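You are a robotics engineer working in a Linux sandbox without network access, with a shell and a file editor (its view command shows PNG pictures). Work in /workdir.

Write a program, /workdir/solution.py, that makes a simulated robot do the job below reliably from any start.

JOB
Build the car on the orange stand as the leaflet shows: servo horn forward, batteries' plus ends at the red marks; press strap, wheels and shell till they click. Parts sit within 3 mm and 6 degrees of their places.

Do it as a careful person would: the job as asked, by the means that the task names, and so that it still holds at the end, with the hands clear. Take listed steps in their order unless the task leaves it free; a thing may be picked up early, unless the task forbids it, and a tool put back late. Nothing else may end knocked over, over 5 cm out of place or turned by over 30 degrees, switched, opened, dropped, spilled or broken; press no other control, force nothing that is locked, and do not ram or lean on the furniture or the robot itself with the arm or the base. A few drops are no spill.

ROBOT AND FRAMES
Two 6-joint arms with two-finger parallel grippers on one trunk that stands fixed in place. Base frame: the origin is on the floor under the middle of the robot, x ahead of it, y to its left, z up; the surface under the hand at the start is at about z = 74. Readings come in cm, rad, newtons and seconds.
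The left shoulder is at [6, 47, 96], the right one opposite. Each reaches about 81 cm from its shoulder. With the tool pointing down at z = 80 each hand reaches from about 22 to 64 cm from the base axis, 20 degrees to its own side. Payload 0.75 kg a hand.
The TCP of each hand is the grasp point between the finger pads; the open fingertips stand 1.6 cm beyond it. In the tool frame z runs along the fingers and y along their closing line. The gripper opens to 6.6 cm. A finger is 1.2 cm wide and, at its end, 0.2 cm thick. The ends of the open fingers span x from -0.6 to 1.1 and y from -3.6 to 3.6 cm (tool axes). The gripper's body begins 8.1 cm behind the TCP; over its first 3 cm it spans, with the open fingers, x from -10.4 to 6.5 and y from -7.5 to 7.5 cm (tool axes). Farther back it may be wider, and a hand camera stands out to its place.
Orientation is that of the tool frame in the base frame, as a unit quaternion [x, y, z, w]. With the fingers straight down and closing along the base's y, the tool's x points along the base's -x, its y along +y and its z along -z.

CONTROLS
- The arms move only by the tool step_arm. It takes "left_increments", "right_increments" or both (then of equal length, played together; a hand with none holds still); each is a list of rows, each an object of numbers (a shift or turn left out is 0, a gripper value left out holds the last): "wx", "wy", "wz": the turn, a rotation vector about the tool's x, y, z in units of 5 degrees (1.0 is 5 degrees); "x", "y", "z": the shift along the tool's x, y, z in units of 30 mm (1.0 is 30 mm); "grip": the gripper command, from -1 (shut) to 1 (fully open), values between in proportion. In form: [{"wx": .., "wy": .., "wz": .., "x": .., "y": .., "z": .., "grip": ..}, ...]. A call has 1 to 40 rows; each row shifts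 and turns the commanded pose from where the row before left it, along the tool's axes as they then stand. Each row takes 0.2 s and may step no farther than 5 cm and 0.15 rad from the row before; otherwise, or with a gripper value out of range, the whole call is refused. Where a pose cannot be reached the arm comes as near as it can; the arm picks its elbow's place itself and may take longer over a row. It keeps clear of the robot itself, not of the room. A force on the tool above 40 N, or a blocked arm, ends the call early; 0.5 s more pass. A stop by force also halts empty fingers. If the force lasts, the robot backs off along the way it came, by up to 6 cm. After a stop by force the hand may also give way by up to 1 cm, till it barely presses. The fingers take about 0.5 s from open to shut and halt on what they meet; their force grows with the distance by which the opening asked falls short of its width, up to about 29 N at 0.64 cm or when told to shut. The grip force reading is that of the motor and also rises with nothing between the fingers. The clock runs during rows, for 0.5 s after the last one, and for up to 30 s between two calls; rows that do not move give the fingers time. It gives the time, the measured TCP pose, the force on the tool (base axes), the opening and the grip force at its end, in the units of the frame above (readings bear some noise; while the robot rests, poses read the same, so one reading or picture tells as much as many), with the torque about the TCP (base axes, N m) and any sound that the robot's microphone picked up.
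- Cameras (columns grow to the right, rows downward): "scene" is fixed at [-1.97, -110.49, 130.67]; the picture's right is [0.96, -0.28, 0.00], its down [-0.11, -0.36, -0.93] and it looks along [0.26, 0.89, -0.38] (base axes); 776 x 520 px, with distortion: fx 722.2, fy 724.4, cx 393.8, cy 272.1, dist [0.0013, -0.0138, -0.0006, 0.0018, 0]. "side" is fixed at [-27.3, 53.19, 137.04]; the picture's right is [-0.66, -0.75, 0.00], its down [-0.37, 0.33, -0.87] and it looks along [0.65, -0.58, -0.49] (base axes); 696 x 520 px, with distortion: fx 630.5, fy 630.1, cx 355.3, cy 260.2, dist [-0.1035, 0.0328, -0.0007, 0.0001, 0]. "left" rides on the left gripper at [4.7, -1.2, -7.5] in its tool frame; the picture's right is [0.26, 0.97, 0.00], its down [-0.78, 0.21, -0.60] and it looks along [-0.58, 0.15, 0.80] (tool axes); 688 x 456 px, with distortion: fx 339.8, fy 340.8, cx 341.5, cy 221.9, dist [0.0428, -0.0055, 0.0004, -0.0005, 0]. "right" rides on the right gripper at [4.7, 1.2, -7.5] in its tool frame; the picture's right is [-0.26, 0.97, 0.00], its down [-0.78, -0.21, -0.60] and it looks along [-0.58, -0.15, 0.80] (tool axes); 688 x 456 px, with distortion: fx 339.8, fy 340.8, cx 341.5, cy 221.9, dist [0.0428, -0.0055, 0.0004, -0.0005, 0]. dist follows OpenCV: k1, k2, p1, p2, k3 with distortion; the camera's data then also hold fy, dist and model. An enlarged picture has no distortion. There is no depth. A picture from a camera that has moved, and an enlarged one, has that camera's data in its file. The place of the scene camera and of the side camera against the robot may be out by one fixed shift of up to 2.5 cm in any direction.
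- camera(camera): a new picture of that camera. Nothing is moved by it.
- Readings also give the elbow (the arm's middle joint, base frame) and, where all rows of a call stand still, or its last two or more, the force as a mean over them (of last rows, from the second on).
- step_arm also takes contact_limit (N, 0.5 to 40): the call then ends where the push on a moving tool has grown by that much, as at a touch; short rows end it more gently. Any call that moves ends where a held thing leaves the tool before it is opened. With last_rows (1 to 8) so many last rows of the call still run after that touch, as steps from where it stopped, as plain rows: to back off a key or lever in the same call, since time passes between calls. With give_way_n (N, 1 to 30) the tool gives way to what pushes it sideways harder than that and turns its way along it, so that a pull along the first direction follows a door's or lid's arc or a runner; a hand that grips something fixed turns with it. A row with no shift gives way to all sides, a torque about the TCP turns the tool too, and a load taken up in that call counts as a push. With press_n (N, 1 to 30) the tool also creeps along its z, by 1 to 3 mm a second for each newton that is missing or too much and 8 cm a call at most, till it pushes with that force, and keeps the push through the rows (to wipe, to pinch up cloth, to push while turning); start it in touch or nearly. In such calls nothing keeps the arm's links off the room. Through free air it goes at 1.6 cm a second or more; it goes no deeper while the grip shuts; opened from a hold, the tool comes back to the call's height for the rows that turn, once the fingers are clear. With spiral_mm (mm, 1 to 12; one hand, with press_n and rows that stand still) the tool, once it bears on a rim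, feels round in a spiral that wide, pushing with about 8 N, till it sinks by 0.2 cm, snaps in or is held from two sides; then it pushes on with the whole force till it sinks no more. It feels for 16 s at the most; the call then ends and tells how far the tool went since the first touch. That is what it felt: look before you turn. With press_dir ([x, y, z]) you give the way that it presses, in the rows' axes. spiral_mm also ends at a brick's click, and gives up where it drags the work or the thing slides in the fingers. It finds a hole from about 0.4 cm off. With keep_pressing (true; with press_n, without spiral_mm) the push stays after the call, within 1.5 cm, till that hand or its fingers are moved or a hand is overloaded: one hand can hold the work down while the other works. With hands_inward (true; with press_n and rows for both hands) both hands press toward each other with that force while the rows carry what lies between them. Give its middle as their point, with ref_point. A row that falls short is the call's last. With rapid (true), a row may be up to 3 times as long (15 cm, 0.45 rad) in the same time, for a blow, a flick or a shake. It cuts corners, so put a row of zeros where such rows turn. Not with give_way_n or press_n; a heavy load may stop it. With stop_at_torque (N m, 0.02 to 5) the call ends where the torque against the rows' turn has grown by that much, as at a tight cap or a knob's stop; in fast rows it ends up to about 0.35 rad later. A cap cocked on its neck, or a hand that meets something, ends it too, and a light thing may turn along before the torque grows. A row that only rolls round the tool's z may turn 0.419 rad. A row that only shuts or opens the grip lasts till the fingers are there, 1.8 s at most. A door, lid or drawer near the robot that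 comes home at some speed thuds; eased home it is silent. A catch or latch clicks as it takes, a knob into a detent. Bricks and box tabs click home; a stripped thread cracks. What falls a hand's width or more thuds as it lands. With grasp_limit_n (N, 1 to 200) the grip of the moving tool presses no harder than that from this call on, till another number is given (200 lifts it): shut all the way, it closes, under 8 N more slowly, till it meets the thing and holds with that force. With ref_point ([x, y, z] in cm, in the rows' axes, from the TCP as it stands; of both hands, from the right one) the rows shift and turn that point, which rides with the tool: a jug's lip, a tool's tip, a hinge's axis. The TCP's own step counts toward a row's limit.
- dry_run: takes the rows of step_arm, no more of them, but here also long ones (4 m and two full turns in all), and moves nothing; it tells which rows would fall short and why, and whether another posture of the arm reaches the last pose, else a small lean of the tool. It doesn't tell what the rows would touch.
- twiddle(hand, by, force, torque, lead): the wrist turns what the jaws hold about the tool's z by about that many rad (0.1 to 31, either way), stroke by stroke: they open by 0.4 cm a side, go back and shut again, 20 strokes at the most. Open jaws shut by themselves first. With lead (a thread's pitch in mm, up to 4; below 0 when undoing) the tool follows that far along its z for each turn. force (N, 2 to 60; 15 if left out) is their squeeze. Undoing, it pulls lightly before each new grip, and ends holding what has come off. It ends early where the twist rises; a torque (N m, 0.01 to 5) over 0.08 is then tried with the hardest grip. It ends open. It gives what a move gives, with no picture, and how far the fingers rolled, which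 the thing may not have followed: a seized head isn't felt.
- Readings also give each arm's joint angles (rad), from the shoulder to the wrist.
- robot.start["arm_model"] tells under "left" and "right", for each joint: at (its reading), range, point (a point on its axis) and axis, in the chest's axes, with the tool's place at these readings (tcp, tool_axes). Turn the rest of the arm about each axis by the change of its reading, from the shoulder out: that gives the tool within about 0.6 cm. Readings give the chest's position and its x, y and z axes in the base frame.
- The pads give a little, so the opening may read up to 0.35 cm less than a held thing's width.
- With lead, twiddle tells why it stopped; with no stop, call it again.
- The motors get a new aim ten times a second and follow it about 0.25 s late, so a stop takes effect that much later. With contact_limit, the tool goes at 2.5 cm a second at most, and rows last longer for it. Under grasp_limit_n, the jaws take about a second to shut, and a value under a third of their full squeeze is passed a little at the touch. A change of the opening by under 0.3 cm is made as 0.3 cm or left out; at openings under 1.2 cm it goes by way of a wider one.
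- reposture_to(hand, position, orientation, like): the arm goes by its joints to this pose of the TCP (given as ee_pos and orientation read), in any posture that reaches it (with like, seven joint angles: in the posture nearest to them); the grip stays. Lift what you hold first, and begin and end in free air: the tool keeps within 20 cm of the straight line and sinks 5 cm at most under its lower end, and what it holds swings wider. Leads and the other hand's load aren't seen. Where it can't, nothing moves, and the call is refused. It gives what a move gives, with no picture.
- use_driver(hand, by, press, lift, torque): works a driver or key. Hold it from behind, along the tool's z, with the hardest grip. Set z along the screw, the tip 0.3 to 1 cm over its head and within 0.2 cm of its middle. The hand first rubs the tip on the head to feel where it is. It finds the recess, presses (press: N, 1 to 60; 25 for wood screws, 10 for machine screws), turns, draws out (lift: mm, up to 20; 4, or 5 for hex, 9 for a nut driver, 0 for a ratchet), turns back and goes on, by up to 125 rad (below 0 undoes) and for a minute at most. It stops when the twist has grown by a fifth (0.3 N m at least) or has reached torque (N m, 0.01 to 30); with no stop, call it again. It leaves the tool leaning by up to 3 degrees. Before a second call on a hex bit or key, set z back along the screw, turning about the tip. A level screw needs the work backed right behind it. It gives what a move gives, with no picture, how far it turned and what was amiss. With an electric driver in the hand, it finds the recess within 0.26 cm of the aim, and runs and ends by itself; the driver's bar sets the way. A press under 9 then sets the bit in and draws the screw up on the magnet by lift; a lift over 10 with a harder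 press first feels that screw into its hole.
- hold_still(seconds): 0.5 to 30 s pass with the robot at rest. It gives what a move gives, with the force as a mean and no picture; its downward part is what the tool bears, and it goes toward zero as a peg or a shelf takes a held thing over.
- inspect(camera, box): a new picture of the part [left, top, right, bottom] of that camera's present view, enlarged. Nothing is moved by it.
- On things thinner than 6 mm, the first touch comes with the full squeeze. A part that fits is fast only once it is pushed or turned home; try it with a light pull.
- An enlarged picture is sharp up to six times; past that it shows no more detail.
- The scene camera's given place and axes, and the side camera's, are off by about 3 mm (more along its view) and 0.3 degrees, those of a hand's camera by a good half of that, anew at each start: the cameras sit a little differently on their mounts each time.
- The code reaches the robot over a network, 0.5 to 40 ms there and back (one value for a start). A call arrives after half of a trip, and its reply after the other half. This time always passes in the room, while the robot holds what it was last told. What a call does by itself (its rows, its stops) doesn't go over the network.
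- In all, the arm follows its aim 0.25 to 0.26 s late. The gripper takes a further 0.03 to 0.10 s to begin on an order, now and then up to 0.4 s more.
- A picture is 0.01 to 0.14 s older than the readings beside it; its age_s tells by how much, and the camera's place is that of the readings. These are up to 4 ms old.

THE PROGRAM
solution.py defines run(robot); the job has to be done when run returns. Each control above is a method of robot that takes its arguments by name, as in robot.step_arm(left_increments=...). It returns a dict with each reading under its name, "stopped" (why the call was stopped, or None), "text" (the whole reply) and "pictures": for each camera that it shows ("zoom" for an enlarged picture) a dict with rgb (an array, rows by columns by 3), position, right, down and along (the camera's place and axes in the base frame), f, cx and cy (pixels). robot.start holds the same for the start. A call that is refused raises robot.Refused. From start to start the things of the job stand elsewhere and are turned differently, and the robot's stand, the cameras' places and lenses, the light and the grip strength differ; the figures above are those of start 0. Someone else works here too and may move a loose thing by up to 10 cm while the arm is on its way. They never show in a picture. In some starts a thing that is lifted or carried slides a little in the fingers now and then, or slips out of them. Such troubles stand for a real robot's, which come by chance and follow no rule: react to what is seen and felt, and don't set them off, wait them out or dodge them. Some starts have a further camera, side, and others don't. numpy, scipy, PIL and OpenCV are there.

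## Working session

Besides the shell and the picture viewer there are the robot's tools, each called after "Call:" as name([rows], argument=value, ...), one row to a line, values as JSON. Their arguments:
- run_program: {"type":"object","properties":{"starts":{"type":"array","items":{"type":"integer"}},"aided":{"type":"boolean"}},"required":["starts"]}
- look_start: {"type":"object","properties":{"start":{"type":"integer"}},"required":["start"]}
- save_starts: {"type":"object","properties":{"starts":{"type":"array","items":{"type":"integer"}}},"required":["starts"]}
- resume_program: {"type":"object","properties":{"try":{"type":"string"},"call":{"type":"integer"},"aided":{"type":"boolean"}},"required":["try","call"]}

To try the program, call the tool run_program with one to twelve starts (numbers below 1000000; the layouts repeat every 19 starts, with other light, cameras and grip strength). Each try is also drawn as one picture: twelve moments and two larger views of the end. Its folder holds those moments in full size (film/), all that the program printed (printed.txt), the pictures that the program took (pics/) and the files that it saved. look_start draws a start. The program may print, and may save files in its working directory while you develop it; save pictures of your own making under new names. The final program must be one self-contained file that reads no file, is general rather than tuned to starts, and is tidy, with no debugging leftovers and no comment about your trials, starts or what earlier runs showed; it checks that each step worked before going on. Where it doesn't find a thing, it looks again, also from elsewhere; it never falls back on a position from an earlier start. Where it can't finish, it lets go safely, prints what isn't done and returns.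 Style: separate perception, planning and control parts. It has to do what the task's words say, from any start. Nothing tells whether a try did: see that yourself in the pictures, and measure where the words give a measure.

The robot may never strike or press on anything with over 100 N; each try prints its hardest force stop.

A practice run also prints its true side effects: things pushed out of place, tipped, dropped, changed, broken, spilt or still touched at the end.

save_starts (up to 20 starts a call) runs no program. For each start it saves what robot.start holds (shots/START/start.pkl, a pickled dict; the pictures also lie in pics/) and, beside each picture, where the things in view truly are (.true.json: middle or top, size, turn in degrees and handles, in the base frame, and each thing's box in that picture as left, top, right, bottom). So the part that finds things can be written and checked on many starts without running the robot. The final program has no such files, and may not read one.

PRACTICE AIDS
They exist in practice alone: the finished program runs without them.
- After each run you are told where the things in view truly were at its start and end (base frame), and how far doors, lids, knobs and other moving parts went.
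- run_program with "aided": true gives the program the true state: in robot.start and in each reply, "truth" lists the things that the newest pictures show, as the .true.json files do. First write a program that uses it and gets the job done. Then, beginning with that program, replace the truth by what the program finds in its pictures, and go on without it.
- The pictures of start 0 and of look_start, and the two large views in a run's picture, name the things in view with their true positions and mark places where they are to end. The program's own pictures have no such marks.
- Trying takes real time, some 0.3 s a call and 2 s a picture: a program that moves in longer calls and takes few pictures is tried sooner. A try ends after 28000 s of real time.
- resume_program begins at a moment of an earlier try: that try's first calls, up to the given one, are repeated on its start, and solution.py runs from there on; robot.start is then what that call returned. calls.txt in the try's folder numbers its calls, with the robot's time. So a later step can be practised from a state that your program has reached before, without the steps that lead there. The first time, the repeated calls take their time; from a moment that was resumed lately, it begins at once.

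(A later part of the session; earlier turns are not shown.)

```bash
cd /workdir; cat src/27_find.py src/28_scene.py
```

```text
# ======================================================================================
# Perception: finding things by their colours
# ======================================================================================

def mat_colour(view):
    image = cv2.GaussianBlur(view.rgb, (0, 0), 1.0)[::3, ::3].astype(np.float32)
    red, green, blue = cv2.split(image)
    on_mat = (blue > 1.12 * red) & (green > 1.06 * red) & (blue < 1.7 * red) & (green > 60)
    return np.median(image[on_mat], axis=0) if on_mat.mean() > 0.02 else MAT_COLOUR


def band(values, *limits):
    """Rises from 0 to 1 between the first two limits, and falls again between any further two."""
    return np.interp(values, limits, (0, 1, 1, 0)[:len(limits)]).astype(np.float32)


def likeness(rgb, mat):
    """For each paint, how much each pixel looks like it, with the mat as the standard of colour."""
    image = rgb.astype(np.float32) * (MAT_COLOUR / mat / MAT_COLOUR[2]) + 0.02
    hue, depth, light = cv2.split(cv2.cvtColor(image, cv2.COLOR_RGB2HSV))
    hue, blueness = wrap(hue - 120, 360) + 120, band(1 - image[..., 1] / image[..., 2], 0.125, 0.175)
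    pale, dim = 1 - band(depth, 0.13, 0.21), 1 - band(depth, 0.3, 0.5)
    return {
        "red": band(hue, -30, -18, 11, 18) * band(depth, 0.3, 0.45) * band(light, 0.2, 0.3),
        "orange": band(hue, 3, 10, 26, 32) * band(depth, 0.45, 0.58) * band(light, 0.15, 0.25),
        "yellow": band(hue, 34, 41, 60, 70) * band(depth, 0.42, 0.55) * band(light, 0.35, 0.5),
        "brass": band(hue, 20, 30, 60, 75) * band(depth, 0.12, 0.25),
        "blue": band(hue, 195, 203, 235, 250) * blueness * band(depth, 0.2, 0.28) * band(light, 0.22, 0.32),
        "white": pale * band(light, 0.6, 0.9),
        "paper": (1 - band(depth, 0.2, 0.3)) * (1 - band(hue, 100, 180)) * band(light, 0.5, 0.7),
        "grey": np.maximum(pale, dim * (1 - band(light, 0.5, 0.7))) * band(light, 0.15, 0.3),
        "tyre": dim * (1 - band(light, 0.7, 0.95)),
        "rack": dim * (1 - band(light, 0.52, 0.68)),
        "black": (1 - band(light, 0.28, 0.5)) * (1 - band(depth, 0.5, 0.7)),
        "mat": band(hue, 165, 185, 225, 240) * band(depth, 0.08, 0.15, 0.4, 0.5) * band(light, 0.4, 0.55) * (1 - blueness)}


def colours(view):
    if "colours" not in view.maps:
        view.maps["colours"] = likeness(cv2.GaussianBlur(view.rgb, (0, 0), 0.7), view.mat)
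    return view.maps["colours"]


def hidden(view, points, obstacles, margin=0.0):
    covered = np.zeros(len(points), bool)
    for shape, frame in [*view.hand, *obstacles]:
        local = inverse(frame)
        eye = carry(local, view.frame[:3, 3])
        targets = eye + shape.span * (carry(local, points) - eye)
        near = np.nonzero(shape.bounds.hides(eye, targets, -0.7) & ~covered)[0]
        covered[near] = shape.hides(eye, targets[near], min(shape.slack, -margin) if margin else shape.slack)
    return covered


def blobs(view, paint, height, areas, obstacles, flat=()):
    """Middles of the patches of a paint whose area at that height is within the range, largest first.
    What obstacles hide is left out, and so is what shows against the `flat` things."""
    rows, columns = np.nonzero(colours(view)[paint][::2, ::2] > 0.5)
    if not len(rows):
        return []
    points = view.on_plane(2.0 * np.c_[columns, rows], height)
    usable = (points[:, :2] > REACHABLE[0]).all(1) & (points[:, :2] < REACHABLE[1]).all(1)
    usable[usable] = ~hidden(view, points[usable], obstacles, 0.25)
    usable[usable] = ~hidden(view, view.on_plane(2.0 * np.c_[columns, rows][usable], TABLE_Z), flat, 0.25)
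    rows, columns, points = rows[usable], columns[usable], points[usable]
    marks = np.zeros((view.height // 2 + 1, view.width // 2 + 1), np.uint8)
    marks[rows, columns] = 1
    labels = cv2.connectedComponents(cv2.dilate(marks, np.ones((3, 3), np.uint8)))[1][rows, columns]
    sizes = (2 * carry(inverse(view.frame), points)[:, 2] / view.f) ** 2
    found = [(sizes[labels == label].sum(), points[labels == label].mean(0)) for label in np.unique(labels)]
    return [middle for area, middle in sorted(found, key=lambda pair: -pair[0]) if areas[0] < area < areas[1]]


class Patch:
    """The part of a view round a place, against which paintings of a shape are matched."""
    RADIUS = 26

    def __init__(self, view, shape, middle, slide, obstacles):
        self.view, self.shape = view, shape
        depth = carry(inverse(view.frame), middle)[2]
        slant = np.linalg.norm(middle - view.frame[:3, 3]) / depth
        self.scale = self.RADIUS * depth / (shape.radius * view.f * slant)
        self.slide = int(slide * self.RADIUS / shape.radius) + 1
        self.size = 2 * (self.RADIUS + 4)
        span = self.size + 2 * self.slide
        self.corner = view.project(middle) - span / 2 / self.scale
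        pixels = self.corner + np.stack(np.meshgrid(np.arange(span), np.arange(span)), -1) / self.scale
        flat = pixels.reshape(-1, 2)
        self.seen = (view.inside(flat) & ~hidden(view, view.on_plane(flat, middle[2]), obstacles)).reshape(span, span)
        smooth = cv2.GaussianBlur(view.rgb, (0, 0), max(0.5, 0.4 / self.scale))
        self.likeness = likeness(sample(smooth, pixels), view.mat)
        self.evidence = {paint: ((self.likeness[paint] - 0.3 - 0.5 * self.likeness["mat"]) / 0.7 * self.seen).astype(np.float32)
                         for paint in shape.paints}

    def painting(self, frame):
        """For each pixel the number of the paint that the shape shows there, or -1."""
        canvas = np.full((self.size, self.size), -1, np.int16)
        offsets = self.view.project(carry(frame, self.shape.corners)) - self.view.project(carry(frame, self.shape.middle))
        pixels = np.round((offsets * self.scale + self.size / 2) * 16).astype(np.int32)
        middles = carry(frame, self.shape.middles)
        for k in np.argsort(middles[:, 2] - 0.1 * np.linalg.norm(middles - self.view.frame[:3, 3], axis=1)):
            outline = cv2.convexHull(pixels[self.shape.first_corner[k]:self.shape.first_corner[k + 1]])
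            cv2.fillConvexPoly(canvas, outline, self.shape.paints.index(self.shape.solids[k].paint), shift=4)
        return canvas

    def match(self, frame):
        """The pose slid sideways to where the colours agree best, and the evidence for it."""
        canvas = self.painting(frame)
        scores = sum(cv2.matchTemplate(self.evidence[paint], (canvas == k).astype(np.float32), cv2.TM_CCORR)
                     for k, paint in enumerate(self.shape.paints))
        _, score, _, place = cv2.minMaxLoc(scores)
        middle = carry(frame, self.shape.middle)
        pixel = self.corner + (np.array(place) + self.size / 2) / self.scale
        return shifted(frame, self.view.on_plane(pixel, middle[2])[0] - middle), score

    def agreement(self, frame):
        """How well the visible part of the shape has its colours (1 at best), and how much of it is visible."""
        canvas, inner = self.painting(frame), np.s_[self.slide:-self.slide, self.slide:-self.slide]
        visible = np.count_nonzero(self.seen[inner] & (canvas >= 0))
        score = sum(self.evidence[paint][inner][canvas == k].sum() for k, paint in enumerate(self.shape.paints))
        return score / max(visible, 1), visible / max(np.count_nonzero(canvas >= 0), 1)


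class Sighting:
    """A fitted pose with the share of its outline on edges, the agreement of its colours, and the share in view."""

    def __init__(self, views, shape, start, prior, obstacles, reach):
        self.frame, self.edges, self.crispness = fit_shape(views, shape, start, prior, obstacles, reach)
        patches = [Patch(view, shape, carry(self.frame, shape.middle), 0, obstacles) for view in views]
        self.colours, self.visible = max((patch.agreement(self.frame) for patch in patches), key=lambda pair: pair[1])
        self.merit = self.edges + self.colours

    def beats(self, edges, colours, visible):
        return self.edges > edges and self.colours > colours and self.visible > visible

    def __str__(self): return "%s yaw %d up %.2f  %.2f %.2f %.2f" % (self.frame[:3, 3], yaw_of(self.frame) / DEG, self.frame[2, 2], self.edges, self.colours, self.visible)  #D


ON_TABLE = stiffness((1, 1, 0.01), (0.2 * DEG, 0.2 * DEG, 20 * DEG))


def recognise(views, shape, spot, rests, obstacles, prior=ON_TABLE, finalists=3):
    """The best sighting of a shape that lies near a spot in one of these ways, turned anyhow."""
    frames = [flat_pose(*spot, yaw) @ rest for rest in rests for yaw in np.arange(0, 360, 12) * DEG]
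    frames = [shifted(frame, (spot - carry(frame, shape.middle)) * (1, 1, 0)) for frame in frames]
    middle = np.mean([carry(frame, shape.middle) for frame in frames], axis=0)
    patch = Patch(views[-1], shape, middle, 0.2 + 0.9 * shape.radius, obstacles)
    chosen = []
    for frame, _ in sorted((patch.match(patch.match(frame)[0]) for frame in frames), key=lambda pair: -pair[1]):
        if len(chosen) < finalists and all(np.linalg.norm(difference(frame, other)[3:]) > 30 * DEG for other in chosen):
            turned = (patch.match(nudged(frame, np.r_[0, 0, 0, 0, 0, yaw * DEG])) for yaw in (0, -3, 3, -6, 6))
            chosen.append(max(turned, key=lambda pair: pair[1])[0])
    return max((Sighting(views, shape, frame, prior, obstacles, 0.2 + 0.08 * shape.radius) for frame in chosen),
               key=lambda sighting: sighting.merit)


# ======================================================================================
# Perception: what is where
# ======================================================================================

def find_fingers(views, opening):
    """The camera's pose from the fingertips, as views of the open fingers show it. Their frames are the stated one."""
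    fingers = Shape(finger_solids(opening)[::2])
    knuckles = [(Shape(finger_solids(opening)[1::2], -0.6), np.eye(4))]
    starts = [pose(shift) for shift in np.vstack([np.zeros(3), 0.3 * np.eye(3), -0.3 * np.eye(3)])]
    fits = [fit_shape(views, fingers, start, stiffness(0.3, 0.4 * DEG), knuckles, 0.35, np.eye(4)) for start in starts]
    frame, score, _ = max(fits, key=lambda fit: fit[1])
    return inverse(frame) @ views[0].frame, score


def find_leaflet(views, stand):
    """The leaflet's pose behind the stand that best parts what looks like paper from what looks like mat."""
    eyes, points, votes = [], [], []
    for view in views:
        rows, columns = np.mgrid[2:view.height:5, 2:view.width:5].reshape(2, -1)
        spots = view.on_plane(np.c_[columns, rows], TABLE_Z)
        local = carry(inverse(stand), spots)
        near = (np.abs(local[:, 0] - 12) < 7) & (np.abs(local[:, 1]) < 34)
        near[near] = ~hidden(view, spots[near], [(STAND, stand)])
        eyes.append(view.frame[:3, 3]), points.append(spots[near])
        votes.append((0.3 + 0.7 * colours(view)["paper"] - 1.3 * colours(view)["mat"])[rows, columns][near])

    def frame(place):
        return stand @ flat_pose(place[0], place[1], -CHASSIS_HEIGHT, place[2] * DEG)

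    def score(place):
        local = inverse(frame(place))
        return sum(vote[LEAFLET.hides(carry(local, eye), carry(local, spots))].sum() for eye, spots, vote in zip(eyes, points, votes))

    place = np.array([11.0, 0, 0])
    for span in (8, 3, 1.5):
        for axis in (1, 0, 2):
            place = max((place + step * np.eye(3)[axis] for step in sorted(np.linspace(-span, span, 13), key=abs)), key=score)
    return frame(place)


def spokes_up_front(view, frame):
    """A wheel's pose turned so that its spokes are on the side where the view shows them; its other face is dark."""
    eye = carry(inverse(frame), view.frame[:3, 3])
    if abs(unit(eye)[1]) < 0.15:
        return frame
    angles = np.linspace(0, math.pi, 40)
    rim = np.c_[np.cos(angles), 0 * angles, np.sin(angles)] * np.sign(eye[2])
    face, wall = (np.percentile(sample(paint_map(view, "grey"), view.project(carry(frame, np.vstack(
        [radius * rim + 0.48 * np.sign(eye[1]) * Y for radius in radii])))), share)
        for radii, share in (((0.6, 0.7, 0.78), 75), ((0.95, 1.05), 50)))
    note("   spokes", float(face - wall), eye[1])  #D
    return frame if (face - wall > 0.2) == (eye[1] > 0) else frame @ flat_pose(0, 0, 0, math.pi)


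def refit(views, shape, frame, prior, obstacles, steps):
    """A sighting of a shape near a pose, sought from each of these steps. The farther off, the crisper it has to be."""
    def merit(fit):
        step = difference(fit[0], frame)
        return fit[2] - 0.15 * (np.linalg.norm(step[:3]) + min(shape.radius, 2) * np.linalg.norm(step[3:]))

    best = max((fit_shape(views, shape, nudged(frame, step), prior, obstacles, 0.25) for step in steps), key=merit)
    return Sighting(views, shape, best[0], prior, obstacles, 0.05)


def find_held(view, part, tool):
    """Sights a part between the fingers, where it can slide and swivel but not move along their closing line."""
    axes = tool[:3, :3]
    prior = stiffness((0.2, 0.04, 0.12), np.array([1, 3, 1.5]) * DEG, axes)
    steps = [np.r_[axes @ (x, 0, z), swivel * DEG * axes[:, 1]]
             for x, z, swivel in itertools.product((-0.3, 0, 0.3), (-0.25, 0, 0.25, 0.5), (-10, 0, 10))]
    return max((refit([view], shape, tool @ part.held, prior, [], steps) for shape in part.kind.gripped), key=lambda seen: seen.crispness)


class Part:
    """`propped` tells that it does not simply lie flat, `held` is its pose in the hand, `step` is set once it is seated."""

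    def __init__(self, kind, frame, propped=False):
        self.kind, self.frame, self.propped = kind, frame, propped
        self.step = self.held = None

    @property
    def middle(self):
        return carry(self.frame, self.kind.shape.middle)


class Scene:
    CELL = 0.5

    def __init__(self):
        self.stand = None
        self.fixtures = [(PLINTH, np.eye(4))]
        self.racks = []
        self.parts = []
        axes = [np.arange(low, high, self.CELL) for low, high in REACHABLE.T]
        self.cells = np.stack(np.meshgrid(*axes, [TABLE_Z], indexing="ij"), -1)[:, :, 0]
        self.bare = np.zeros(self.cells.shape[:2], bool)

    def shapes(self, *without):
        return [(part.kind.shape, part.frame) for part in self.parts if part not in without]

    def obstacles(self, *without):
        stand = [] if self.stand is None else [(STAND, self.stand)]
        return stand + self.fixtures + self.racks + self.shapes(*without)

    def loose(self, kind):
        return [part for part in self.parts if part.kind is kind and part.step is None]

    def missing(self, kind):
        return sum(step.kind is kind for step in STEPS) - sum(part.kind is kind for part in self.parts)

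    def has_racks(self, kind):
        shape, count = (WHEEL_RACK, 2) if kind is WHEELS else (BATTERY_RACK, 1)
        return sum(known is shape for known, _ in self.racks) == count

    def on_chassis(self, spot):
        local = carry(inverse(self.stand), spot)
        return abs(local[0]) < 7.5 and abs(local[1]) < 4 and local[2] > -1

    def floor(self, spot):
        """The point under a spot on which a part would lie."""
        for height, supports in ((0.53, [(STAND, self.stand)]), (0.4, self.racks)):
            if any(shape.depth(carry(inverse(frame), (*spot[:2], TABLE_Z + 0.2))) < 0 for shape, frame in supports):
                return np.r_[spot[:2], TABLE_Z + height]
        return np.r_[spot[:2], TABLE_Z]

    def vacant(self, *without):
        """The cells where nothing is known to stand."""
        points = self.cells + 0.3 * Z
        return np.all([shape.bounds.depth(carry(inverse(frame), points)) > 0.15 for shape, frame in self.obstacles(*without)], axis=0)

    def in_sight(self, view):
        """The cells where a view would show a small part whole."""
        points = self.cells + 0.8 * Z
        local = carry(inverse(view.frame), points)
        seen = (local[..., 2] > 1) & (np.linalg.norm(local, axis=-1) < 42) & view.inside(view.pixels(local), 10)
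        seen[seen] = ~hidden(view, points[seen], [])
        seen = cv2.erode(seen.astype(np.uint8), np.ones((7, 7), np.uint8)) > 0
        seen[seen] = ~hidden(view, points[seen], self.obstacles())
        return seen

    def note_mat(self, view):
        local = carry(inverse(view.frame), self.cells)
        pixels = view.pixels(local)
        self.bare |= (local[..., 2] > 1) & view.inside(pixels, 4) & (sample(cv2.blur(colours(view)["mat"], (5, 5)), pixels) > 0.4)

    def note_racks(self, view):
        """Finds racks. A wheel is taken to stand in each cradle, spokes outward, until a close look tells more."""
        cells = blobs(view, "yellow", TABLE_Z + 1, BATTERIES.areas, self.obstacles())
        for kind, shape, areas, least in ((BATTERIES, BATTERY_RACK, (40, 130), 0.25), (WHEELS, WHEEL_RACK, (12, 60), 0.7)):
            spots = blobs(view, "rack", TABLE_Z + 0.4, areas, self.obstacles(), self.racks)
            for spot in spots + ([np.median(cells, axis=0)] if shape is BATTERY_RACK and len(cells) > 2 else []):
                if self.has_racks(kind):
                    break
                seen = recognise([view], shape, np.r_[spot[:2], TABLE_Z], [np.eye(4)], self.obstacles())
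                note("   rack", areas, seen)  #D
                if seen.beats(0.85, least, 0.5):
                    outward = seen.frame[:3, 1] @ (seen.frame - self.stand)[:3, 3] > 0
                    frame = seen.frame @ flat_pose(0, 0, 0, 0 if outward else math.pi)
                    self.racks.append((shape, frame))
                    if shape is WHEEL_RACK:
                        self.parts += [Part(WHEELS, frame @ pose((0, y, 1.63)), propped=True) for y in (-2.3, 2.3)]

    def note_stand(self, views):
        """The stand's pose by one arm's present views, which cancels the error in that camera's place."""
        prior = stiffness((0.15, 0.15, 0.03), np.array([0.05, 0.05, 0.3]) * DEG)
        frame, score, _ = fit_shape(views, STAND, self.stand, prior, self.shapes(), 0.15)
        note("  stand", difference(frame, self.stand)[:3], yaw_of(frame) / DEG, score)  #D
        if score < 0.5:
            return self.stand
        self.stand = nudged(self.stand, 0.4 * difference(frame, self.stand))
        for part in self.parts:
            if part.step is not None:
                part.frame = self.stand @ part.step.seat
        return frame

    def spots(self, view, kind):
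        """Places in a view where a part of this kind may be that is not known yet."""
        height = TABLE_Z + max(0.9, kind.shape.middle[2] + kind.rests[0][2, 3])
        return blobs(view, kind.paint, height, kind.areas, self.obstacles(), self.racks if kind is WHEELS else [])

    def identify(self, view, kind, spot, known=None):
        """The part that an enlarged view shows at a spot, or None. `known` is the one that was there before."""
        obstacles, floor, sightings = self.obstacles(known), self.floor(spot), []
        if known is not None and known.propped:
            prior = stiffness((0.1, 0.1, 0.03), 1.5 * DEG)
            sightings.append(Sighting([view], kind.shape, known.frame, prior, obstacles, 0.2))
        for rests, finalists in ((kind.rests[:1], 3), (kind.rests[1:], 5)):
            if rests and not any(seen.merit > 1.3 for seen in sightings):
                sightings.append(recognise([view], kind.shape, floor, rests, obstacles, finalists=finalists))
        seen = max(sightings, key=lambda seen: seen.merit)
        note("   see", kind.name, seen)  #D
        KEEP.append(("identify", kind.name, view, seen.frame, spot))  #D
        if not seen.beats(0.55, 0.3, 0.55 if known is None else 0.3):
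            return None
        frame = spokes_up_front(view, seen.frame) if kind is WHEELS else seen.frame
        return Part(kind, frame, known is not None and known.propped and seen is sightings[0])

    def find_near(self, views, part):
        """Sights a part that may sit askew near its pose on the chassis."""
        steps = [np.r_[shift, 0, 0, 0] for shift in 0.4 * np.array([0 * Z, Z, Z + X, Z - X, Z + Y, Z - Y, 2 * Z])]
        return refit(views, part.kind.shape, part.frame, stiffness(0.2, 5 * DEG), self.obstacles(part), steps)
```

```bash
cd /workdir; cat src/30_kinematics.py src/35_plan.py
```

```text
# ======================================================================================
# Planning: the arm's geometry, and where it truly is for given readings
# ======================================================================================

def about_y(angle):
    c, s = math.cos(angle), math.sin(angle)
    return np.array([[c, 0, s], [0, 1, 0], [-s, 0, c]])


def about_z(angle):
    c, s = math.cos(angle), math.sin(angle)
    return np.array([[c, -s, 0], [s, c, 0], [0, 0, 1]])


class Linkage:
    """Waist, shoulder, elbow and a roll-pitch-roll wrist."""
    JOINTS = [0, 1, 3, 4, 5, 6]

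    def __init__(self, model, chest):
        points, axes = np.array(model["point"]), np.array(model["axis"])
        upper, fore, hand = points[3] - points[1], points[5] - points[3], model["tcp"] - points[5]
        self.root = chest @ pose(points[1])
        self.lengths = np.linalg.norm([upper, fore, hand], axis=1)
        self.crook = math.atan2(upper @ unit(fore * (1, 1, 0)), upper[2]) - model["at"][1]
        self.signs = np.sign([axes[0] @ Z, 1, 1, axes[4] @ fore, 1, axes[6] @ hand])
        self.limits = np.array(model["range"])[self.JOINTS]

    def tool(self, joints):
        upper, fore, hand = self.lengths
        waist = about_z(joints[0])
        forearm = waist @ about_y(joints[1] + joints[2])
        rotation = forearm @ about_z(joints[3]) @ about_y(joints[4]) @ about_z(joints[5])
        elbow = upper * waist @ about_y(joints[1] + self.crook)[:, 2]
        return self.root @ pose(elbow + fore * forearm[:, 2] + hand * rotation[:, 2], rotation)

    def joints(self, frame):
        """The joint angles for a tool pose, with the elbow up and the wrist unflipped; None beyond reach."""
        upper, fore, hand = self.lengths
        local = inverse(self.root) @ frame
        wrist = local[:3, 3] - hand * local[:3, 2]
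        cosine = (wrist @ wrist - upper ** 2 - fore ** 2) / (2 * upper * fore)
        if abs(cosine) >= 1:
            return None
        bend, waist = math.acos(cosine), math.atan2(wrist[1], wrist[0])
        slope = (math.atan2(math.hypot(wrist[0], wrist[1]), wrist[2])
                 - math.atan2(fore * math.sin(bend), upper + fore * cosine))
        rest = about_y(-slope - bend) @ about_z(-waist) @ local[:3, :3]
        return np.array([waist, slope - self.crook, bend + self.crook, math.atan2(rest[1, 2], rest[0, 2]),
                         math.acos(np.clip(rest[2, 2], -1, 1)), math.atan2(rest[2, 1], -rest[2, 0])])

    def loads(self, joints):
        """How heavily the arm's weight bears on each joint, as a share of the most that it can."""
        upper, fore = math.sin(joints[1] + self.crook), math.sin(joints[1] + joints[2])
        forearm = about_y(joints[1] + joints[2])
        wrist = forearm @ about_z(joints[3])
        lever = np.cross(Z, wrist @ about_y(joints[4])[:, 2])
        return np.array([0, 0.55 * upper + 0.37 * fore + 0.08 * lever[1], 0.82 * fore + 0.18 * lever[1],
                         lever @ forearm[:, 2], lever @ wrist[:, 1], 0])


class Calibration:
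    """Joint zeros, sag, the stand's place and the camera's seat, fitted to what the grid shows."""
    SPREADS = np.r_[[2.5 * DEG] * 6, [0.4 * DEG] * 6, 1.5, 1.5, 0.3, [0.5 * DEG] * 3, [0.2] * 3, [0.2 * DEG] * 3]
    NOISE = np.r_[[0.04] * 3, [0.1 * DEG] * 3]

    def __init__(self, linkage, seat, mount):
        """`seat` is the camera's pose as stated from the read tool, `mount` its pose from the fingertips."""
        self.linkage, self.seat, self.mount = linkage, seat, mount
        self.values = np.zeros(len(self.SPREADS))
        self.covariance = np.diag(self.SPREADS ** 2)
        self.sightings = []
        self.origin = np.zeros(3)

    def ends(self, values):
        root = self.linkage.root
        stand = shifted(root @ nudged(np.eye(4), values[12:18]) @ inverse(root), self.origin)
        return stand, nudged(self.seat, values[18:24])

    def camera(self, joints, values=None):
        values = self.values if values is None else values
        stand, seat = self.ends(values)
        return stand @ self.linkage.tool(joints + values[:6] + values[6:12] * self.linkage.loads(joints)) @ seat

    def tool(self, joints):
        return self.camera(joints) @ inverse(self.mount)

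    def joints(self, frame):
        """The joint readings at which the tool truly has this pose; None beyond reach."""
        stand, seat = self.ends(self.values)
        true = self.linkage.joints(inverse(stand) @ frame @ self.mount @ inverse(seat))
        if true is None:
            return None
        joints = true - self.values[:6]
        return joints - self.values[6:12] * self.linkage.loads(joints)

    def motion(self, joints):
        """How the tool moves with each joint."""
        here = self.tool(joints)
        return np.array([difference(self.tool(joints + step), here) for step in 1e-5 * np.eye(6)]).T / 1e-5

    def jacobian(self, joints):
        here = self.camera(joints)
        return np.array([difference(self.camera(joints, self.values + step), here)
                         for step in 1e-4 * np.eye(len(self.values))]).T / 1e-4

    def expected(self, joints, seen):
        """Where the camera should be, given how it is seen to be turned and how high it is."""
        here, jacobian = self.camera(joints), self.jacobian(joints)
        spread = jacobian @ self.covariance @ jacobian.T + np.diag(self.NOISE ** 2)
        gain = np.linalg.solve(spread[2:, 2:], spread[2:, :2]).T
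        return here[:2, 3] + gain @ difference(seen, here)[2:]

    def learn(self, joints, seen):
        """Takes in a camera pose. The newest one counts most, so the model is truest where the arm is."""
        for _ in range(1 if len(self.sightings) > 3 else 3):
            jacobian = self.jacobian(joints)
            newest = jacobian / self.NOISE[:, None], (difference(seen, self.camera(joints)) + jacobian @ self.values) / self.NOISE
            rows = np.vstack([np.diag(1 / self.SPREADS), 4 * newest[0]] + [s[0] for s in self.sightings])
            sides = np.concatenate([0 * self.SPREADS, 4 * newest[1]] + [s[1] for s in self.sightings])
            self.covariance = np.linalg.inv(rows.T @ rows)
            self.values = self.covariance @ rows.T @ sides
        self.sightings.append(newest)


# ======================================================================================
# Planning: room for the hand, grips and routes
# ======================================================================================

SNUG, LET_GO = 0.3, 0.18
RELAY_COST = 2.5


def ring(xs, ys, z, across, along):
    """Points round a rectangle."""
    grid = np.stack(np.meshgrid(np.linspace(*xs, across), np.linspace(*ys, along), [z], indexing="ij"), -1)[:, :, 0]
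    return np.vstack([grid[0], grid[-1], grid[1:-1, 0], grid[1:-1, -1]])


FINGER_POINTS = np.vstack(
    [ring((-0.495 - 0.36 * up, 0.495 + 0.195 * up), (0.1 * up, 0.15 + 0.45 * up), -up, 5, 2)
     for up in (0, 0.2, 0.45, 0.75, 1.1, 1.6, 2.3, 3.1)]
    + [ring((-2.9, 2.7), (0.4, 2.5), -up, 3, 2) for up in (4.5, 6.5, 8.5)])
BODY_POINTS = np.vstack(
    [ring((-3.5, 3.5), (-7.5, 7.5), -up, 4, 8) for up in (9.7, 13, 17)]
    + [ring((2.8, 7.2), (-3.4, 3.4), -up, 3, 4) for up in (7.8, 10, 12.5)]
    + [ring((-10.8, -4), (-3, 3), -up, 4, 4) for up in (10.5, 14, 18)]
    + [ring((-4.5, 4.5), (-4.5, 4.5), -up, 4, 4) for up in (21, 25)])


def hand_points(opening):
    finger = FINGER_POINTS + opening / 2 * Y
    return np.vstack([finger, finger * (1, -1, 1), BODY_POINTS])


def room(points, margins, obstacles):
    """By how much the points keep their margins from the table and the obstacles."""
    margins = np.broadcast_to(margins, points.shape[:-1]).ravel()
    points = points.reshape(-1, 3)
    least = (points[:, 2] - TABLE_Z - margins).min()
    for shape, frame in obstacles:
        local = carry(inverse(frame), points)
        near = ((local > shape.low - 2.5) & (local < shape.high + 2.5)).all(1)
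        if near.any():
            least = min(least, (shape.depth(local[near]) - margins[near]).min())
    return least


def hand_room(tool, opening, obstacles):
    points = hand_points(opening)
    return room(carry(tool, points), 0.02 + 0.01 * np.minimum(-points[:, 2], 10) ** 2, obstacles)


def strain(arm, tool):
    """How awkward a pose is for the arm; infinite beyond its safe reach."""
    joints = arm.calibration.joints(tool) if tool[2, 2] < -0.55 else None
    if joints is None:
        return np.inf
    low, high = arm.linkage.limits.T
    bend = joints[2] - arm.linkage.crook
    if (joints < low + 0.08).any() or (joints > high - 0.08).any() or bend < 0.3 or joints[4] < 0.25:
        return np.inf
    lean = math.acos(min(1.0, -tool[2, 2]))
    return (lean / (15 * DEG)) ** 2 + 12 * max(0.0, 0.75 - bend) ** 2 / 0.45 + 0.1 * abs(joints[5])


class Placing:
    """The ways for an arm to hold a part at one pose; `entry` is the way that the part leaves it."""

    def __init__(self, arm, kind, frame, obstacles, spare, entry=Z, lead=2.0, margin=0.0):
        self.arm, self.kind, self.obstacles, self.spare, self.margin = arm, kind, obstacles, spare, margin
        self.frames = frame @ kind.twins
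        self.exit = lead * np.asarray(entry)
        self.known = {}

    def best(self, grip):
        """The cost and the part's pose, of all its twins, that suit this grip best."""
        if grip not in self.known:
            self.known[grip] = np.inf, None
            tools = self.frames @ grip.frame
            upright = [k for k in np.argsort(tools[:, 2, 2])[:12] if tools[k, 2, 2] < -0.55]
            costs = [max(strain(self.arm, tools[k]), strain(self.arm, shifted(tools[k], self.exit))) for k in upright]
            for cost, k in sorted(zip(costs, upright)):
                if cost < np.inf and self.fits(tools[k], grip.width):
                    self.known[grip] = cost, self.frames[k]
                    break
        return self.known[grip]

    def ease(self):
        """The least cost of any grip."""
        return min(grip.cost + self.best(grip)[0] for grip in self.kind.grips)

    def fits(self, tool, width):
        return all(hand_room(frame, opening, self.obstacles) > self.margin for frame, opening in
                   ((tool, width), (tool, width + self.spare), (shifted(tool, self.exit / 2), width)))


def best_grip(kind, first, second):
    """The grip that serves both placings at the least cost, with that cost; the grip is None if none does."""
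    best = np.inf, None
    for grip in sorted(kind.grips, key=lambda g: g.cost):
        if grip.cost < best[0] and grip.cost + second.best(grip)[0] < best[0]:
            cost = grip.cost + second.best(grip)[0] + 0.5 * first.best(grip)[0]
            if cost < best[0]:
                best = cost, grip
    return best


def between(start, end, step=0.07):
    count = max(1, math.ceil(np.abs(end - start).max() / step))
    return [start + (end - start) * (k + 1) / count for k in range(count)]


def straight(arm, start, end, spacing=1.0):
    """Postures along the straight line between two tool poses; None where it leaves the arm's reach."""
    step = difference(end, start)
    count = max(1, math.ceil(np.linalg.norm(step[:3]) / spacing))
    path = [arm.calibration.joints(nudged(start, step * (k + 1) / count)) for k in range(count)]
    return None if any(joints is None for joints in path) else path


def raised(arm, tool, height, retreat):
    """The posture for a tool pose lifted to a height and drawn towards the shoulder, farther if its reach needs it."""
    inward = unit((arm.linkage.root[:3, 3] - tool[:3, 3]) * (1, 1, 0))
    for extra in np.arange(0, 12, 0.5):
        joints = arm.calibration.joints(shifted(tool, max(0, height - tool[2, 3]) * Z + (retreat + extra) * inward))
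        if joints is not None and joints[2] - arm.linkage.crook > 0.25:
            return joints
    return None


def low_ways(arm, start, goal):
    """Corners of ways that stay near the table, and turn the hand there, before they climb to the goal."""
    first, sunk = arm.calibration.joints(start), raised(arm, shifted(goal, (start - goal)[2, 3] * Z), 0, 0)
    if sunk is None or first is None or goal[2, 3] < start[2, 3] + 3:
        return
    for share, lift, extra in sorted(itertools.product((0.8, 0.7, 0.6, 0.45, 0.3), (0, 2.2), (0, 1.5)),
                                     key=lambda way: way[0] * way[1] + (1 - way[0]) * (6 + way[2])):
        foot = arm.calibration.tool(np.r_[(first + share * (sunk - first))[:5], sunk[5]])
        low, high = start[2, 3] + lift, goal[2, 3] + extra
        yield [raised(arm, tool, height, 0) for tool, height in ((start, low), (foot, low), (foot, high), (goal, high))]


def high_ways(arm, start, goal):
    for height, retreat in ((0, 0), (80, 0), (83, 0), (85, 0), (87, 0), (85, 4), (90, 0), (90, 6), (94, 10), (100, 14)):
        yield [raised(arm, tool, height, retreat) for tool in (start, goal)]


def route(arm, start, goal, points, obstacles, laden):
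    """Postures from one tool pose to another that keep the points clear. It climbs no more than it has to."""
    margins = np.clip(0.7 - 0.08 * points[:, 2], 0.7, 1.5)
    best = -np.inf, None
    for corners in itertools.chain(low_ways(arm, start, goal) if laden else (), high_ways(arm, start, goal)):
        stops = [arm.calibration.joints(start), *corners, arm.calibration.joints(goal)]
        if any(joints is None for joints in stops):
            continue
        path = [joints for a, b in zip(stops, stops[1:]) if np.abs(a - b).max() > 1e-3 for joints in between(a, b)]
        tools = [arm.calibration.tool(joints) for joints in path]
        care = [np.clip(min(np.abs(difference(tool, end)).max() for end in (start, goal)) / 3 - 0.1, -0.1, 1) for tool in tools]
        clear = room(np.array([carry(tool, points) for tool in tools]), np.outer(care, margins), obstacles) if path else 1
        if clear > 0:
            if laden: note("  route", len(corners), len(path), np.array([t[2, 3] for t in tools[::max(1, len(tools) // 8)]]).round(1))  #D
            return path
        best = max(best, (clear, path), key=lambda pair: pair[0])
    return best[1] if best[0] > -0.4 else None


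def raised_pose(arm, tool, rise):
    joints = raised(arm, tool, tool[2, 3] + rise, 0)
    return shifted(tool, rise * Z) if joints is None else arm.calibration.tool(joints)


def widest_opening(tool, grip, obstacles, least=SNUG, margin=0.0):
    """An opening at which the fingers are well clear both of the part and of what is round it."""
    spares = (spare for spare in (1.8, 1.3, 0.9, 0.6) if hand_room(tool, grip.width + spare + 0.2, obstacles) > margin)
    return min(FULL_OPENING, grip.width + next(spares, least))


def pointing_down(position, yaw=0.0, lean=0.0):
    return pose(position, about_z(yaw) @ about_y(math.pi - lean))


def vantage(arm, spot, obstacles):
    """A tool pose from which the camera sees the spot ahead of the fingers; None if the arm has none."""
    mount = arm.calibration.mount
    sight = mount[:3, :3] @ unit((0, -0.3, 1))
    options = []
    for distance, lean, yaw in itertools.product((28, 32, 24), (0, 12, 24, 36, 48), (0, -25, -50, 25)):
        tool = pointing_down(spot, arm.sign * yaw * DEG, lean * DEG) @ pose(-mount[:3, 3] - distance * sight)
        options.append((strain(arm, tool) + abs(yaw) / 25 + abs(distance - 28) / 4, tool))
    for cost, tool in sorted(options, key=lambda option: option[0]):
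        if cost < np.inf and tool[2, 3] > TABLE_Z + 12 and room(carry(tool, hand_points(FULL_OPENING)), 3.0, obstacles) > 0:
            return tool
    return None


def side_glance(arm, obstacles):
    """A tool pose from which the camera sees from another side what is now under the fingers; None if the arm has none."""
    for roll, back in itertools.product((75, -75, 50, -50, 25, -25), (3, 1)):
        tool = arm.tool @ pose(rotation=about_z(roll * DEG)) @ pose((back, 0, -0.5))
        if strain(arm, tool) < np.inf and room(carry(tool, hand_points(FULL_OPENING)), 1.0, obstacles) > 0:
            return tool
    return None


class Move:
    """One arm takes a part from `source` to `target` (poses of the part) with one grip; `step` is None for the mat."""

    def __init__(self, part, first, second, step=None, surcharge=0.0):
        cost, self.grip = best_grip(part.kind, first, second)
        self.arm, self.part, self.step, self.cost = first.arm, part, step, cost + surcharge
        self.mishaps = 0
        if self.grip is not None:
            self.source, self.target = first.best(self.grip)[1], second.best(self.grip)[1]


def lying(arm, part, scene, frame=None):
    frame = part.frame if frame is None else frame
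    return Placing(arm, part.kind, frame, scene.obstacles(part), SNUG if scene.on_chassis(frame[:3, 3]) else 0.8)


def stopovers(scene, part, rest, arms):
    """Poses at which the part can lie on the bare mat, the handiest for these arms first."""
    free, options = (scene.bare & scene.vacant(part)).astype(np.uint8), []
    reach = math.ceil(np.linalg.norm(part.kind.shape.corners, axis=1).max() / scene.CELL)
    stretch = sum(np.maximum(np.linalg.norm((scene.cells - arm.linkage.root[:3, 3])[..., :2], axis=-1) - 46, 0) ** 2 for arm in arms)
    stretch += 0.02 * np.linalg.norm(scene.cells - part.middle, axis=-1) ** 2
    for yaw in np.arange(0, 360, 30) * DEG:
        corners = carry(flat_pose(0, 0, 0, yaw) @ rest, part.kind.shape.corners)[:, 1::-1] / scene.CELL + reach
        footprint = cv2.fillConvexPoly(np.zeros((2 * reach + 1,) * 2, np.uint8), cv2.convexHull(np.round(corners).astype(np.int32)), 1)
        clearance = scene.CELL * cv2.distanceTransform(cv2.erode(free, footprint, borderValue=0), cv2.DIST_L2, 3)
        costs = np.where(clearance > 0.9, stretch + 150 * np.maximum(2 - clearance, 0), np.inf)
        cells = np.argwhere((costs < np.inf))
        cells = cells[np.argsort(costs[tuple(cells.T)])]
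        options += [(costs[tuple(cell)], scene.cells[tuple(cell)], yaw) for cell in cells[np.unique(cells // 4, axis=0, return_index=True)[1]]]
    return [flat_pose(*spot, yaw) @ rest for _, spot, yaw in sorted(options, key=lambda option: option[0])[:400]]


def plan_relay(scene, part, source, goal, twice=True):
    """The best move to the mat from where the goal can be reached, if need be by one more such move.
    Failing that, it is one that leaves the part more nearly upright."""
    kind, moves = part.kind, []
    for rest in kind.rests:
        headway = 50 + kind.tilt(rest) if kind.tilt(rest) < kind.tilt(part.frame) - 0.3 else np.inf
        stops, least, patience = [], np.inf, np.inf
        for frame in stopovers(scene, part, rest, (source.arm, goal.arm)):
            onward = RELAY_COST + min(best_grip(kind, lying(goal.arm, part, scene, frame), goal)[0], headway)
            if onward < least:
                stops.append((onward, lying(source.arm, part, scene, frame)))
                moves.append(Move(part, source, stops[-1][1], surcharge=onward))
                least = min(least, moves[-1].cost)
            patience = min(patience, 72 if least < np.inf else np.inf) - 1
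            if not patience:
                break
        if twice and stops and least > 4 * RELAY_COST and rest is kind.rests[0]:
            onward, stop = min(stops[:100], key=lambda pair: pair[0] + pair[1].ease())
            first = plan_relay(scene, part, source, stop, False)
            if first is not None:
                first.cost += onward
                moves.append(first)
        if any(move.cost < np.inf for move in moves) or kind.tilt(part.frame) < 0.3:
            break
    return min((move for move in moves if move.cost < np.inf), key=lambda move: move.cost, default=None)


def plan_put_down(scene, move):
    """Where the part can be laid with the hold that it has now, if need be with a little fall; None if nowhere."""
    arm, part = move.arm, move.part
    grip = Grip(inverse(part.held), move.grip.width, 0)
    places = [[] if scene.on_chassis(move.source[:3, 3]) else [move.source]]
    for frames in itertools.chain(places, (stopovers(scene, part, rest, [arm])[:72] for rest in part.kind.rests)):
        for lift in (0, 0.25, 0.5):
            options = [Placing(arm, part.kind, shifted(frame, lift * Z), scene.obstacles(part), SNUG).best(grip) for frame in frames]
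            if any(cost < np.inf for cost, _ in options):
                return min(options, key=lambda option: option[0])[1]
    return None


def plan_move(scene, step, arms, active):
    """The next move for a step: to the seat if one grip serves well, otherwise to a better place on the mat."""
    kind = step.kind
    strays = [part for part in scene.loose(kind) if scene.on_chassis(part.middle)][:1]
    seat, entry = scene.stand @ step.release, scene.stand[:3, :3] @ step.entry
    seats = {arm: Placing(arm, kind, seat, scene.obstacles(*strays), LET_GO, entry, kind.lead, kind.berth) for arm in arms}
    sources = [(part, lying(arm, part, scene)) for arm in arms for part in strays or scene.loose(kind)]
    moves = [Move(part, source, seats[source.arm], step, 0.5 * (source.arm is not active)) for part, source in sources]
    if moves and min(move.cost for move in moves) > RELAY_COST + 2:
        part, source = min(sources, key=lambda pair: pair[1].ease())
        moves.append(plan_relay(scene, part, source, min(seats.values(), key=Placing.ease)))
    return min((move for move in moves if move is not None and move.cost < np.inf), key=lambda move: move.cost, default=None)
```

```bash
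cd /workdir; cat src/50_arm.py
```

```text
# ======================================================================================
# Control: one arm
# ======================================================================================

STILL = {"x": 0.0}


def grip_row(width):
    return {"grip": float(np.clip(2 * width / FULL_OPENING - 1, -1, 1))}


class Setback(Exception):
    """Something did not go as planned; the step can be tried again."""


class Interrupted(Setback):
    """A move ended early."""


class Friction:
    """Each joint rests within a band round its aim; the band's middle and width are learnt as it moves."""
    PRIOR = DEG * np.array([[0, 0, 0.13, 0], [0, 1.7, 0.5, 0.85], [0, 0.35, 0.15, 0.22],
                            [0, 0, 0.12, 0], [0, 0, 0.12, 0], [0, 0, 0.12, 0]])
    SPREADS = DEG * np.array([[0.02, 0.01, 0.1, 0.01], [0.3, 0.6, 0.2, 0.4], [0.15, 0.25, 0.1, 0.15],
                              [0.05, 0.1, 0.1, 0.05], [0.05, 0.1, 0.1, 0.05], [0.02, 0.01, 0.1, 0.01]])

    def __init__(self, linkage):
        self.linkage = linkage
        self.values = self.PRIOR.copy()
        self.covariances = np.array([np.diag(s ** 2) for s in self.SPREADS])

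    def terms(self, joints, drive):
        loads = self.linkage.loads(joints)
        return np.c_[np.ones(6), loads, -drive, -drive * np.abs(loads)]

    def aim(self, joints, drive):
        """The aim that leaves the joints here when they move with this sign (0 holds them)."""
        return joints - (self.terms(joints, drive) * self.values).sum(1)

    def learn(self, joints, aim, moved):
        drive = np.sign(moved)
        surprise = self.aim(joints, drive) - aim
        for joint, terms in enumerate(self.terms(joints, drive)):
            if abs(moved[joint]) > 0.3 * DEG and abs(surprise[joint]) < 1.5 * DEG:
                spread = self.covariances[joint] @ terms
                gain = spread / (terms @ spread + (0.2 * DEG) ** 2)
                self.values[joint] += gain * surprise[joint]
                self.covariances[joint] += np.diag(0.001 * self.SPREADS[joint] ** 2) - np.outer(gain, spread)


class Arm:
    LEAST_SLIP = DEG * np.array([0, 0.35, 0.35, 0.6, 0.7, 0.5])
    STIFFNESS = np.array([180, 270, 250, 55, 70, 30])

    def __init__(self, robot, side):
        start = robot.start
        self.robot, self.side = robot, side
        self.sign = 1 if side == "left" else -1
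        chest = pose(start["chest position"], Rotation.from_matrix(np.transpose(start["chest axes"])).as_matrix())
        self.linkage = Linkage(start["arm_model"][side], chest)
        self.friction = Friction(self.linkage)
        self.heard = ""
        self.read(start)
        self.aim = self.reading
        seat = inverse(self.reading) @ View(start["pictures"][side]).stated
        self.calibration = Calibration(self.linkage, seat, inverse(FINGERTIPS) @ seat)

    def read(self, reply):
        self.reply = reply
        self.reading = pose(reply[self.side + "_ee_pos"], Rotation.from_quat(reply[self.side + "_orientation"]).as_matrix())
        self.joints = self.linkage.joints(self.reading)
        self.opening = reply[self.side + "_grip_width"]

    @property
    def tool(self):
        return self.calibration.tool(self.joints)

    @property
    def clicked(self):
        return "snap" in self.heard or "click" in self.heard

    def rows_to(self, aim, pace=3.0):
        """Rows that take the commanded pose to this aim, at `pace` cm a row at most. They are rounded as the robot
        rounds them, so that the commanded pose stays known."""
        start, rows = self.aim, []
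        step = difference(self.linkage.tool(aim), start)
        count = max(1, math.ceil(max(np.linalg.norm(step[:3]) / pace, np.linalg.norm(step[3:]) / min(0.14, 0.1 * pace))))
        for k in range(count):
            local = inverse(self.aim) @ nudged(start, step * (k + 1) / count)
            shift, twist = local[:3, 3].round(2), turn_vector(local[:3, :3]).round(4)
            rows.append(dict(zip(("x", "y", "z", "wx", "wy", "wz"), np.r_[shift / 3, twist / (5 * DEG)].tolist())))
            self.aim = self.aim @ pose(shift, turn(twist))
        return rows

    def play(self, rows):
        for first in range(0, len(rows), 40):
            self.read(self.robot.step_arm(**{self.side + "_increments": rows[first:first + 40]}))
            self.heard += str(self.reply.get("heard", ""))
            TRACE.append((self.side, rows[first:first + 40], {}, {k: v for k, v in self.reply.items() if k not in ("pictures", "truth")}, self.aim, self.tool))  #D
            if self.reply["stopped"]:
                self.aim = self.reading
                raise Interrupted(self.reply["stopped"])

    def follow(self, path, pace=2.5, opening=None):
        """Moves through a list of postures, leading each joint by its friction, and rests at the last."""
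        rows, last = [], self.joints
        for joints in path:
            moved, last = joints - last, joints
            aim = self.friction.aim(joints, np.clip(moved / (0.1 * DEG), -1, 1))
            rows += self.rows_to(aim, pace)
        if rows:
            if opening is not None:
                rows[0].update(grip_row(opening))
            self.play(rows + [STILL] * 3 + self.rows_to(self.friction.aim(last, np.zeros(6))))
            self.friction.learn(self.joints, aim, moved)

    def hold(self):
        self.play(self.rows_to(self.friction.aim(self.joints, np.zeros(6))))

    def sync(self):
        """Sets the aim outright, which is needed wherever the robot may have changed it."""
        self.aim = self.linkage.tool(self.friction.aim(self.joints, np.zeros(6)))
        self.read(self.robot.reposture_to(hand=self.side, position=self.aim[:3, 3].tolist(),
                                          orientation=Rotation.from_matrix(self.aim[:3, :3]).as_quat().tolist()))

    def stroke(self, goal, pace=0.22):
        """A short straight move. Joints slip in jerks, so those with little to do stay stuck and the rest make up for them."""
        joints = self.calibration.joints(goal)
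        if joints is None:
            raise Setback("the hand cannot reach")
        weights = np.r_[[1 / 0.02] * 3, [1 / (0.6 * DEG)] * 3]
        motion = self.calibration.motion(joints) * weights[:, None]
        stuck = np.abs(joints - self.joints) < self.LEAST_SLIP
        left_out = motion[:, stuck] @ (joints - self.joints)[stuck]
        joints[stuck] = self.joints[stuck]
        joints[~stuck] += np.linalg.lstsq(motion[:, ~stuck], left_out, rcond=None)[0]
        drive = np.clip((joints - self.joints) / (0.03 * DEG), -1, 1)
        self.play(self.rows_to(self.friction.aim(self.joints, drive)) + self.rows_to(self.friction.aim(joints, drive), pace) + [STILL] * 2)
        return difference(goal, self.tool)[:3]

    def push(self, force):
        """Bears on what the tool touches with this force, by aiming each joint beyond it."""
        levers = self.calibration.motion(self.joints)[:3].T
        drive = np.clip(1.3 * levers @ unit(force) / np.maximum(np.linalg.norm(levers, axis=1), 3), -1, 1) ** 3
        aim = self.friction.aim(self.joints, drive) + levers @ force / 100 / self.STIFFNESS
        self.play(self.rows_to(aim, 1.0) + [STILL] * 3)

    def slide(self, goal, opening=None):
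        path = straight(self, self.tool, goal)
        if path is None:
            raise Setback("the hand cannot reach")
        self.follow(path, 1.0, opening)

    def set_opening(self, width):
        self.play([grip_row(width)])

    def holds(self, grip):
        return -0.45 < self.opening - grip.width < 0.3

    def look(self, *spots):
        """The hand camera's picture, then an enlarged one of each set of world points."""
        joints = self.joints
        views = [View(self.robot.camera(camera=self.side)["pictures"][self.side], self.calibration.camera(joints))]
        seen = camera_from_grid(views[0], views[0].frame)
        if seen is not None:
            expected = self.calibration.expected(joints, seen)
            seen[:2, 3] = expected + wrap(seen[:2, 3] - expected, GRID)
            self.calibration.learn(joints, seen)
            views[0].frame = seen
        views[0].mat = mat_colour(views[0])
        views[0].hand = [(Shape(finger_solids(self.opening), -0.08), views[0].frame @ inverse(self.calibration.mount))]
        return views + [self.zoom(views[0], points) for points in spots]

    def zoom(self, wide, points):
        view = View(self.robot.inspect(camera=self.side, box=wide.box_round(points))["pictures"]["zoom"], wide.frame)
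        view.mat, view.hand = wide.mat, wide.hand
        return view


class Approach:
    """Strokes towards a tool pose from the side `back`. Each allows for how far the free ones before it missed."""

    def __init__(self, arm, goal, back):
        self.arm, self.goal, self.back = arm, goal, back
        self.misses = []

    @property
    def error(self):
        return difference(self.arm.tool, self.goal)[:3]

    @property
    def gap(self):
        return self.error @ self.back

    def stroke(self, start, end, aside=0.0):
        """Strokes between two distances from the goal, and returns how far it missed its aim."""
        offset = aside + sum(self.misses) / (len(self.misses) + 0.5)
        self.arm.stroke(shifted(self.goal, start * self.back + offset), 1.0)
        return self.arm.stroke(shifted(self.goal, end * self.back + offset))

    def rehearse(self, end):
        miss = self.stroke(end + 1.1, end)
        if np.abs(miss).max() < 0.5:
            self.misses.append(miss)

    def settle(self, tolerance, tries=8):
        """Goes all the way, again and again until it rests within the tolerance (in the tool's axes). False if it never does."""
        for _ in range(tries):
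            self.rehearse(0.0)
            if self.within(tolerance):
                self.arm.hold()
                if self.within(tolerance):
                    return True
        self.arm.hold()
        return False

    def within(self, tolerance):
        note("    settle", self.error @ self.goal[:3, :3])  #D
        return (np.abs(self.error @ self.goal[:3, :3]) < tolerance).all()
```

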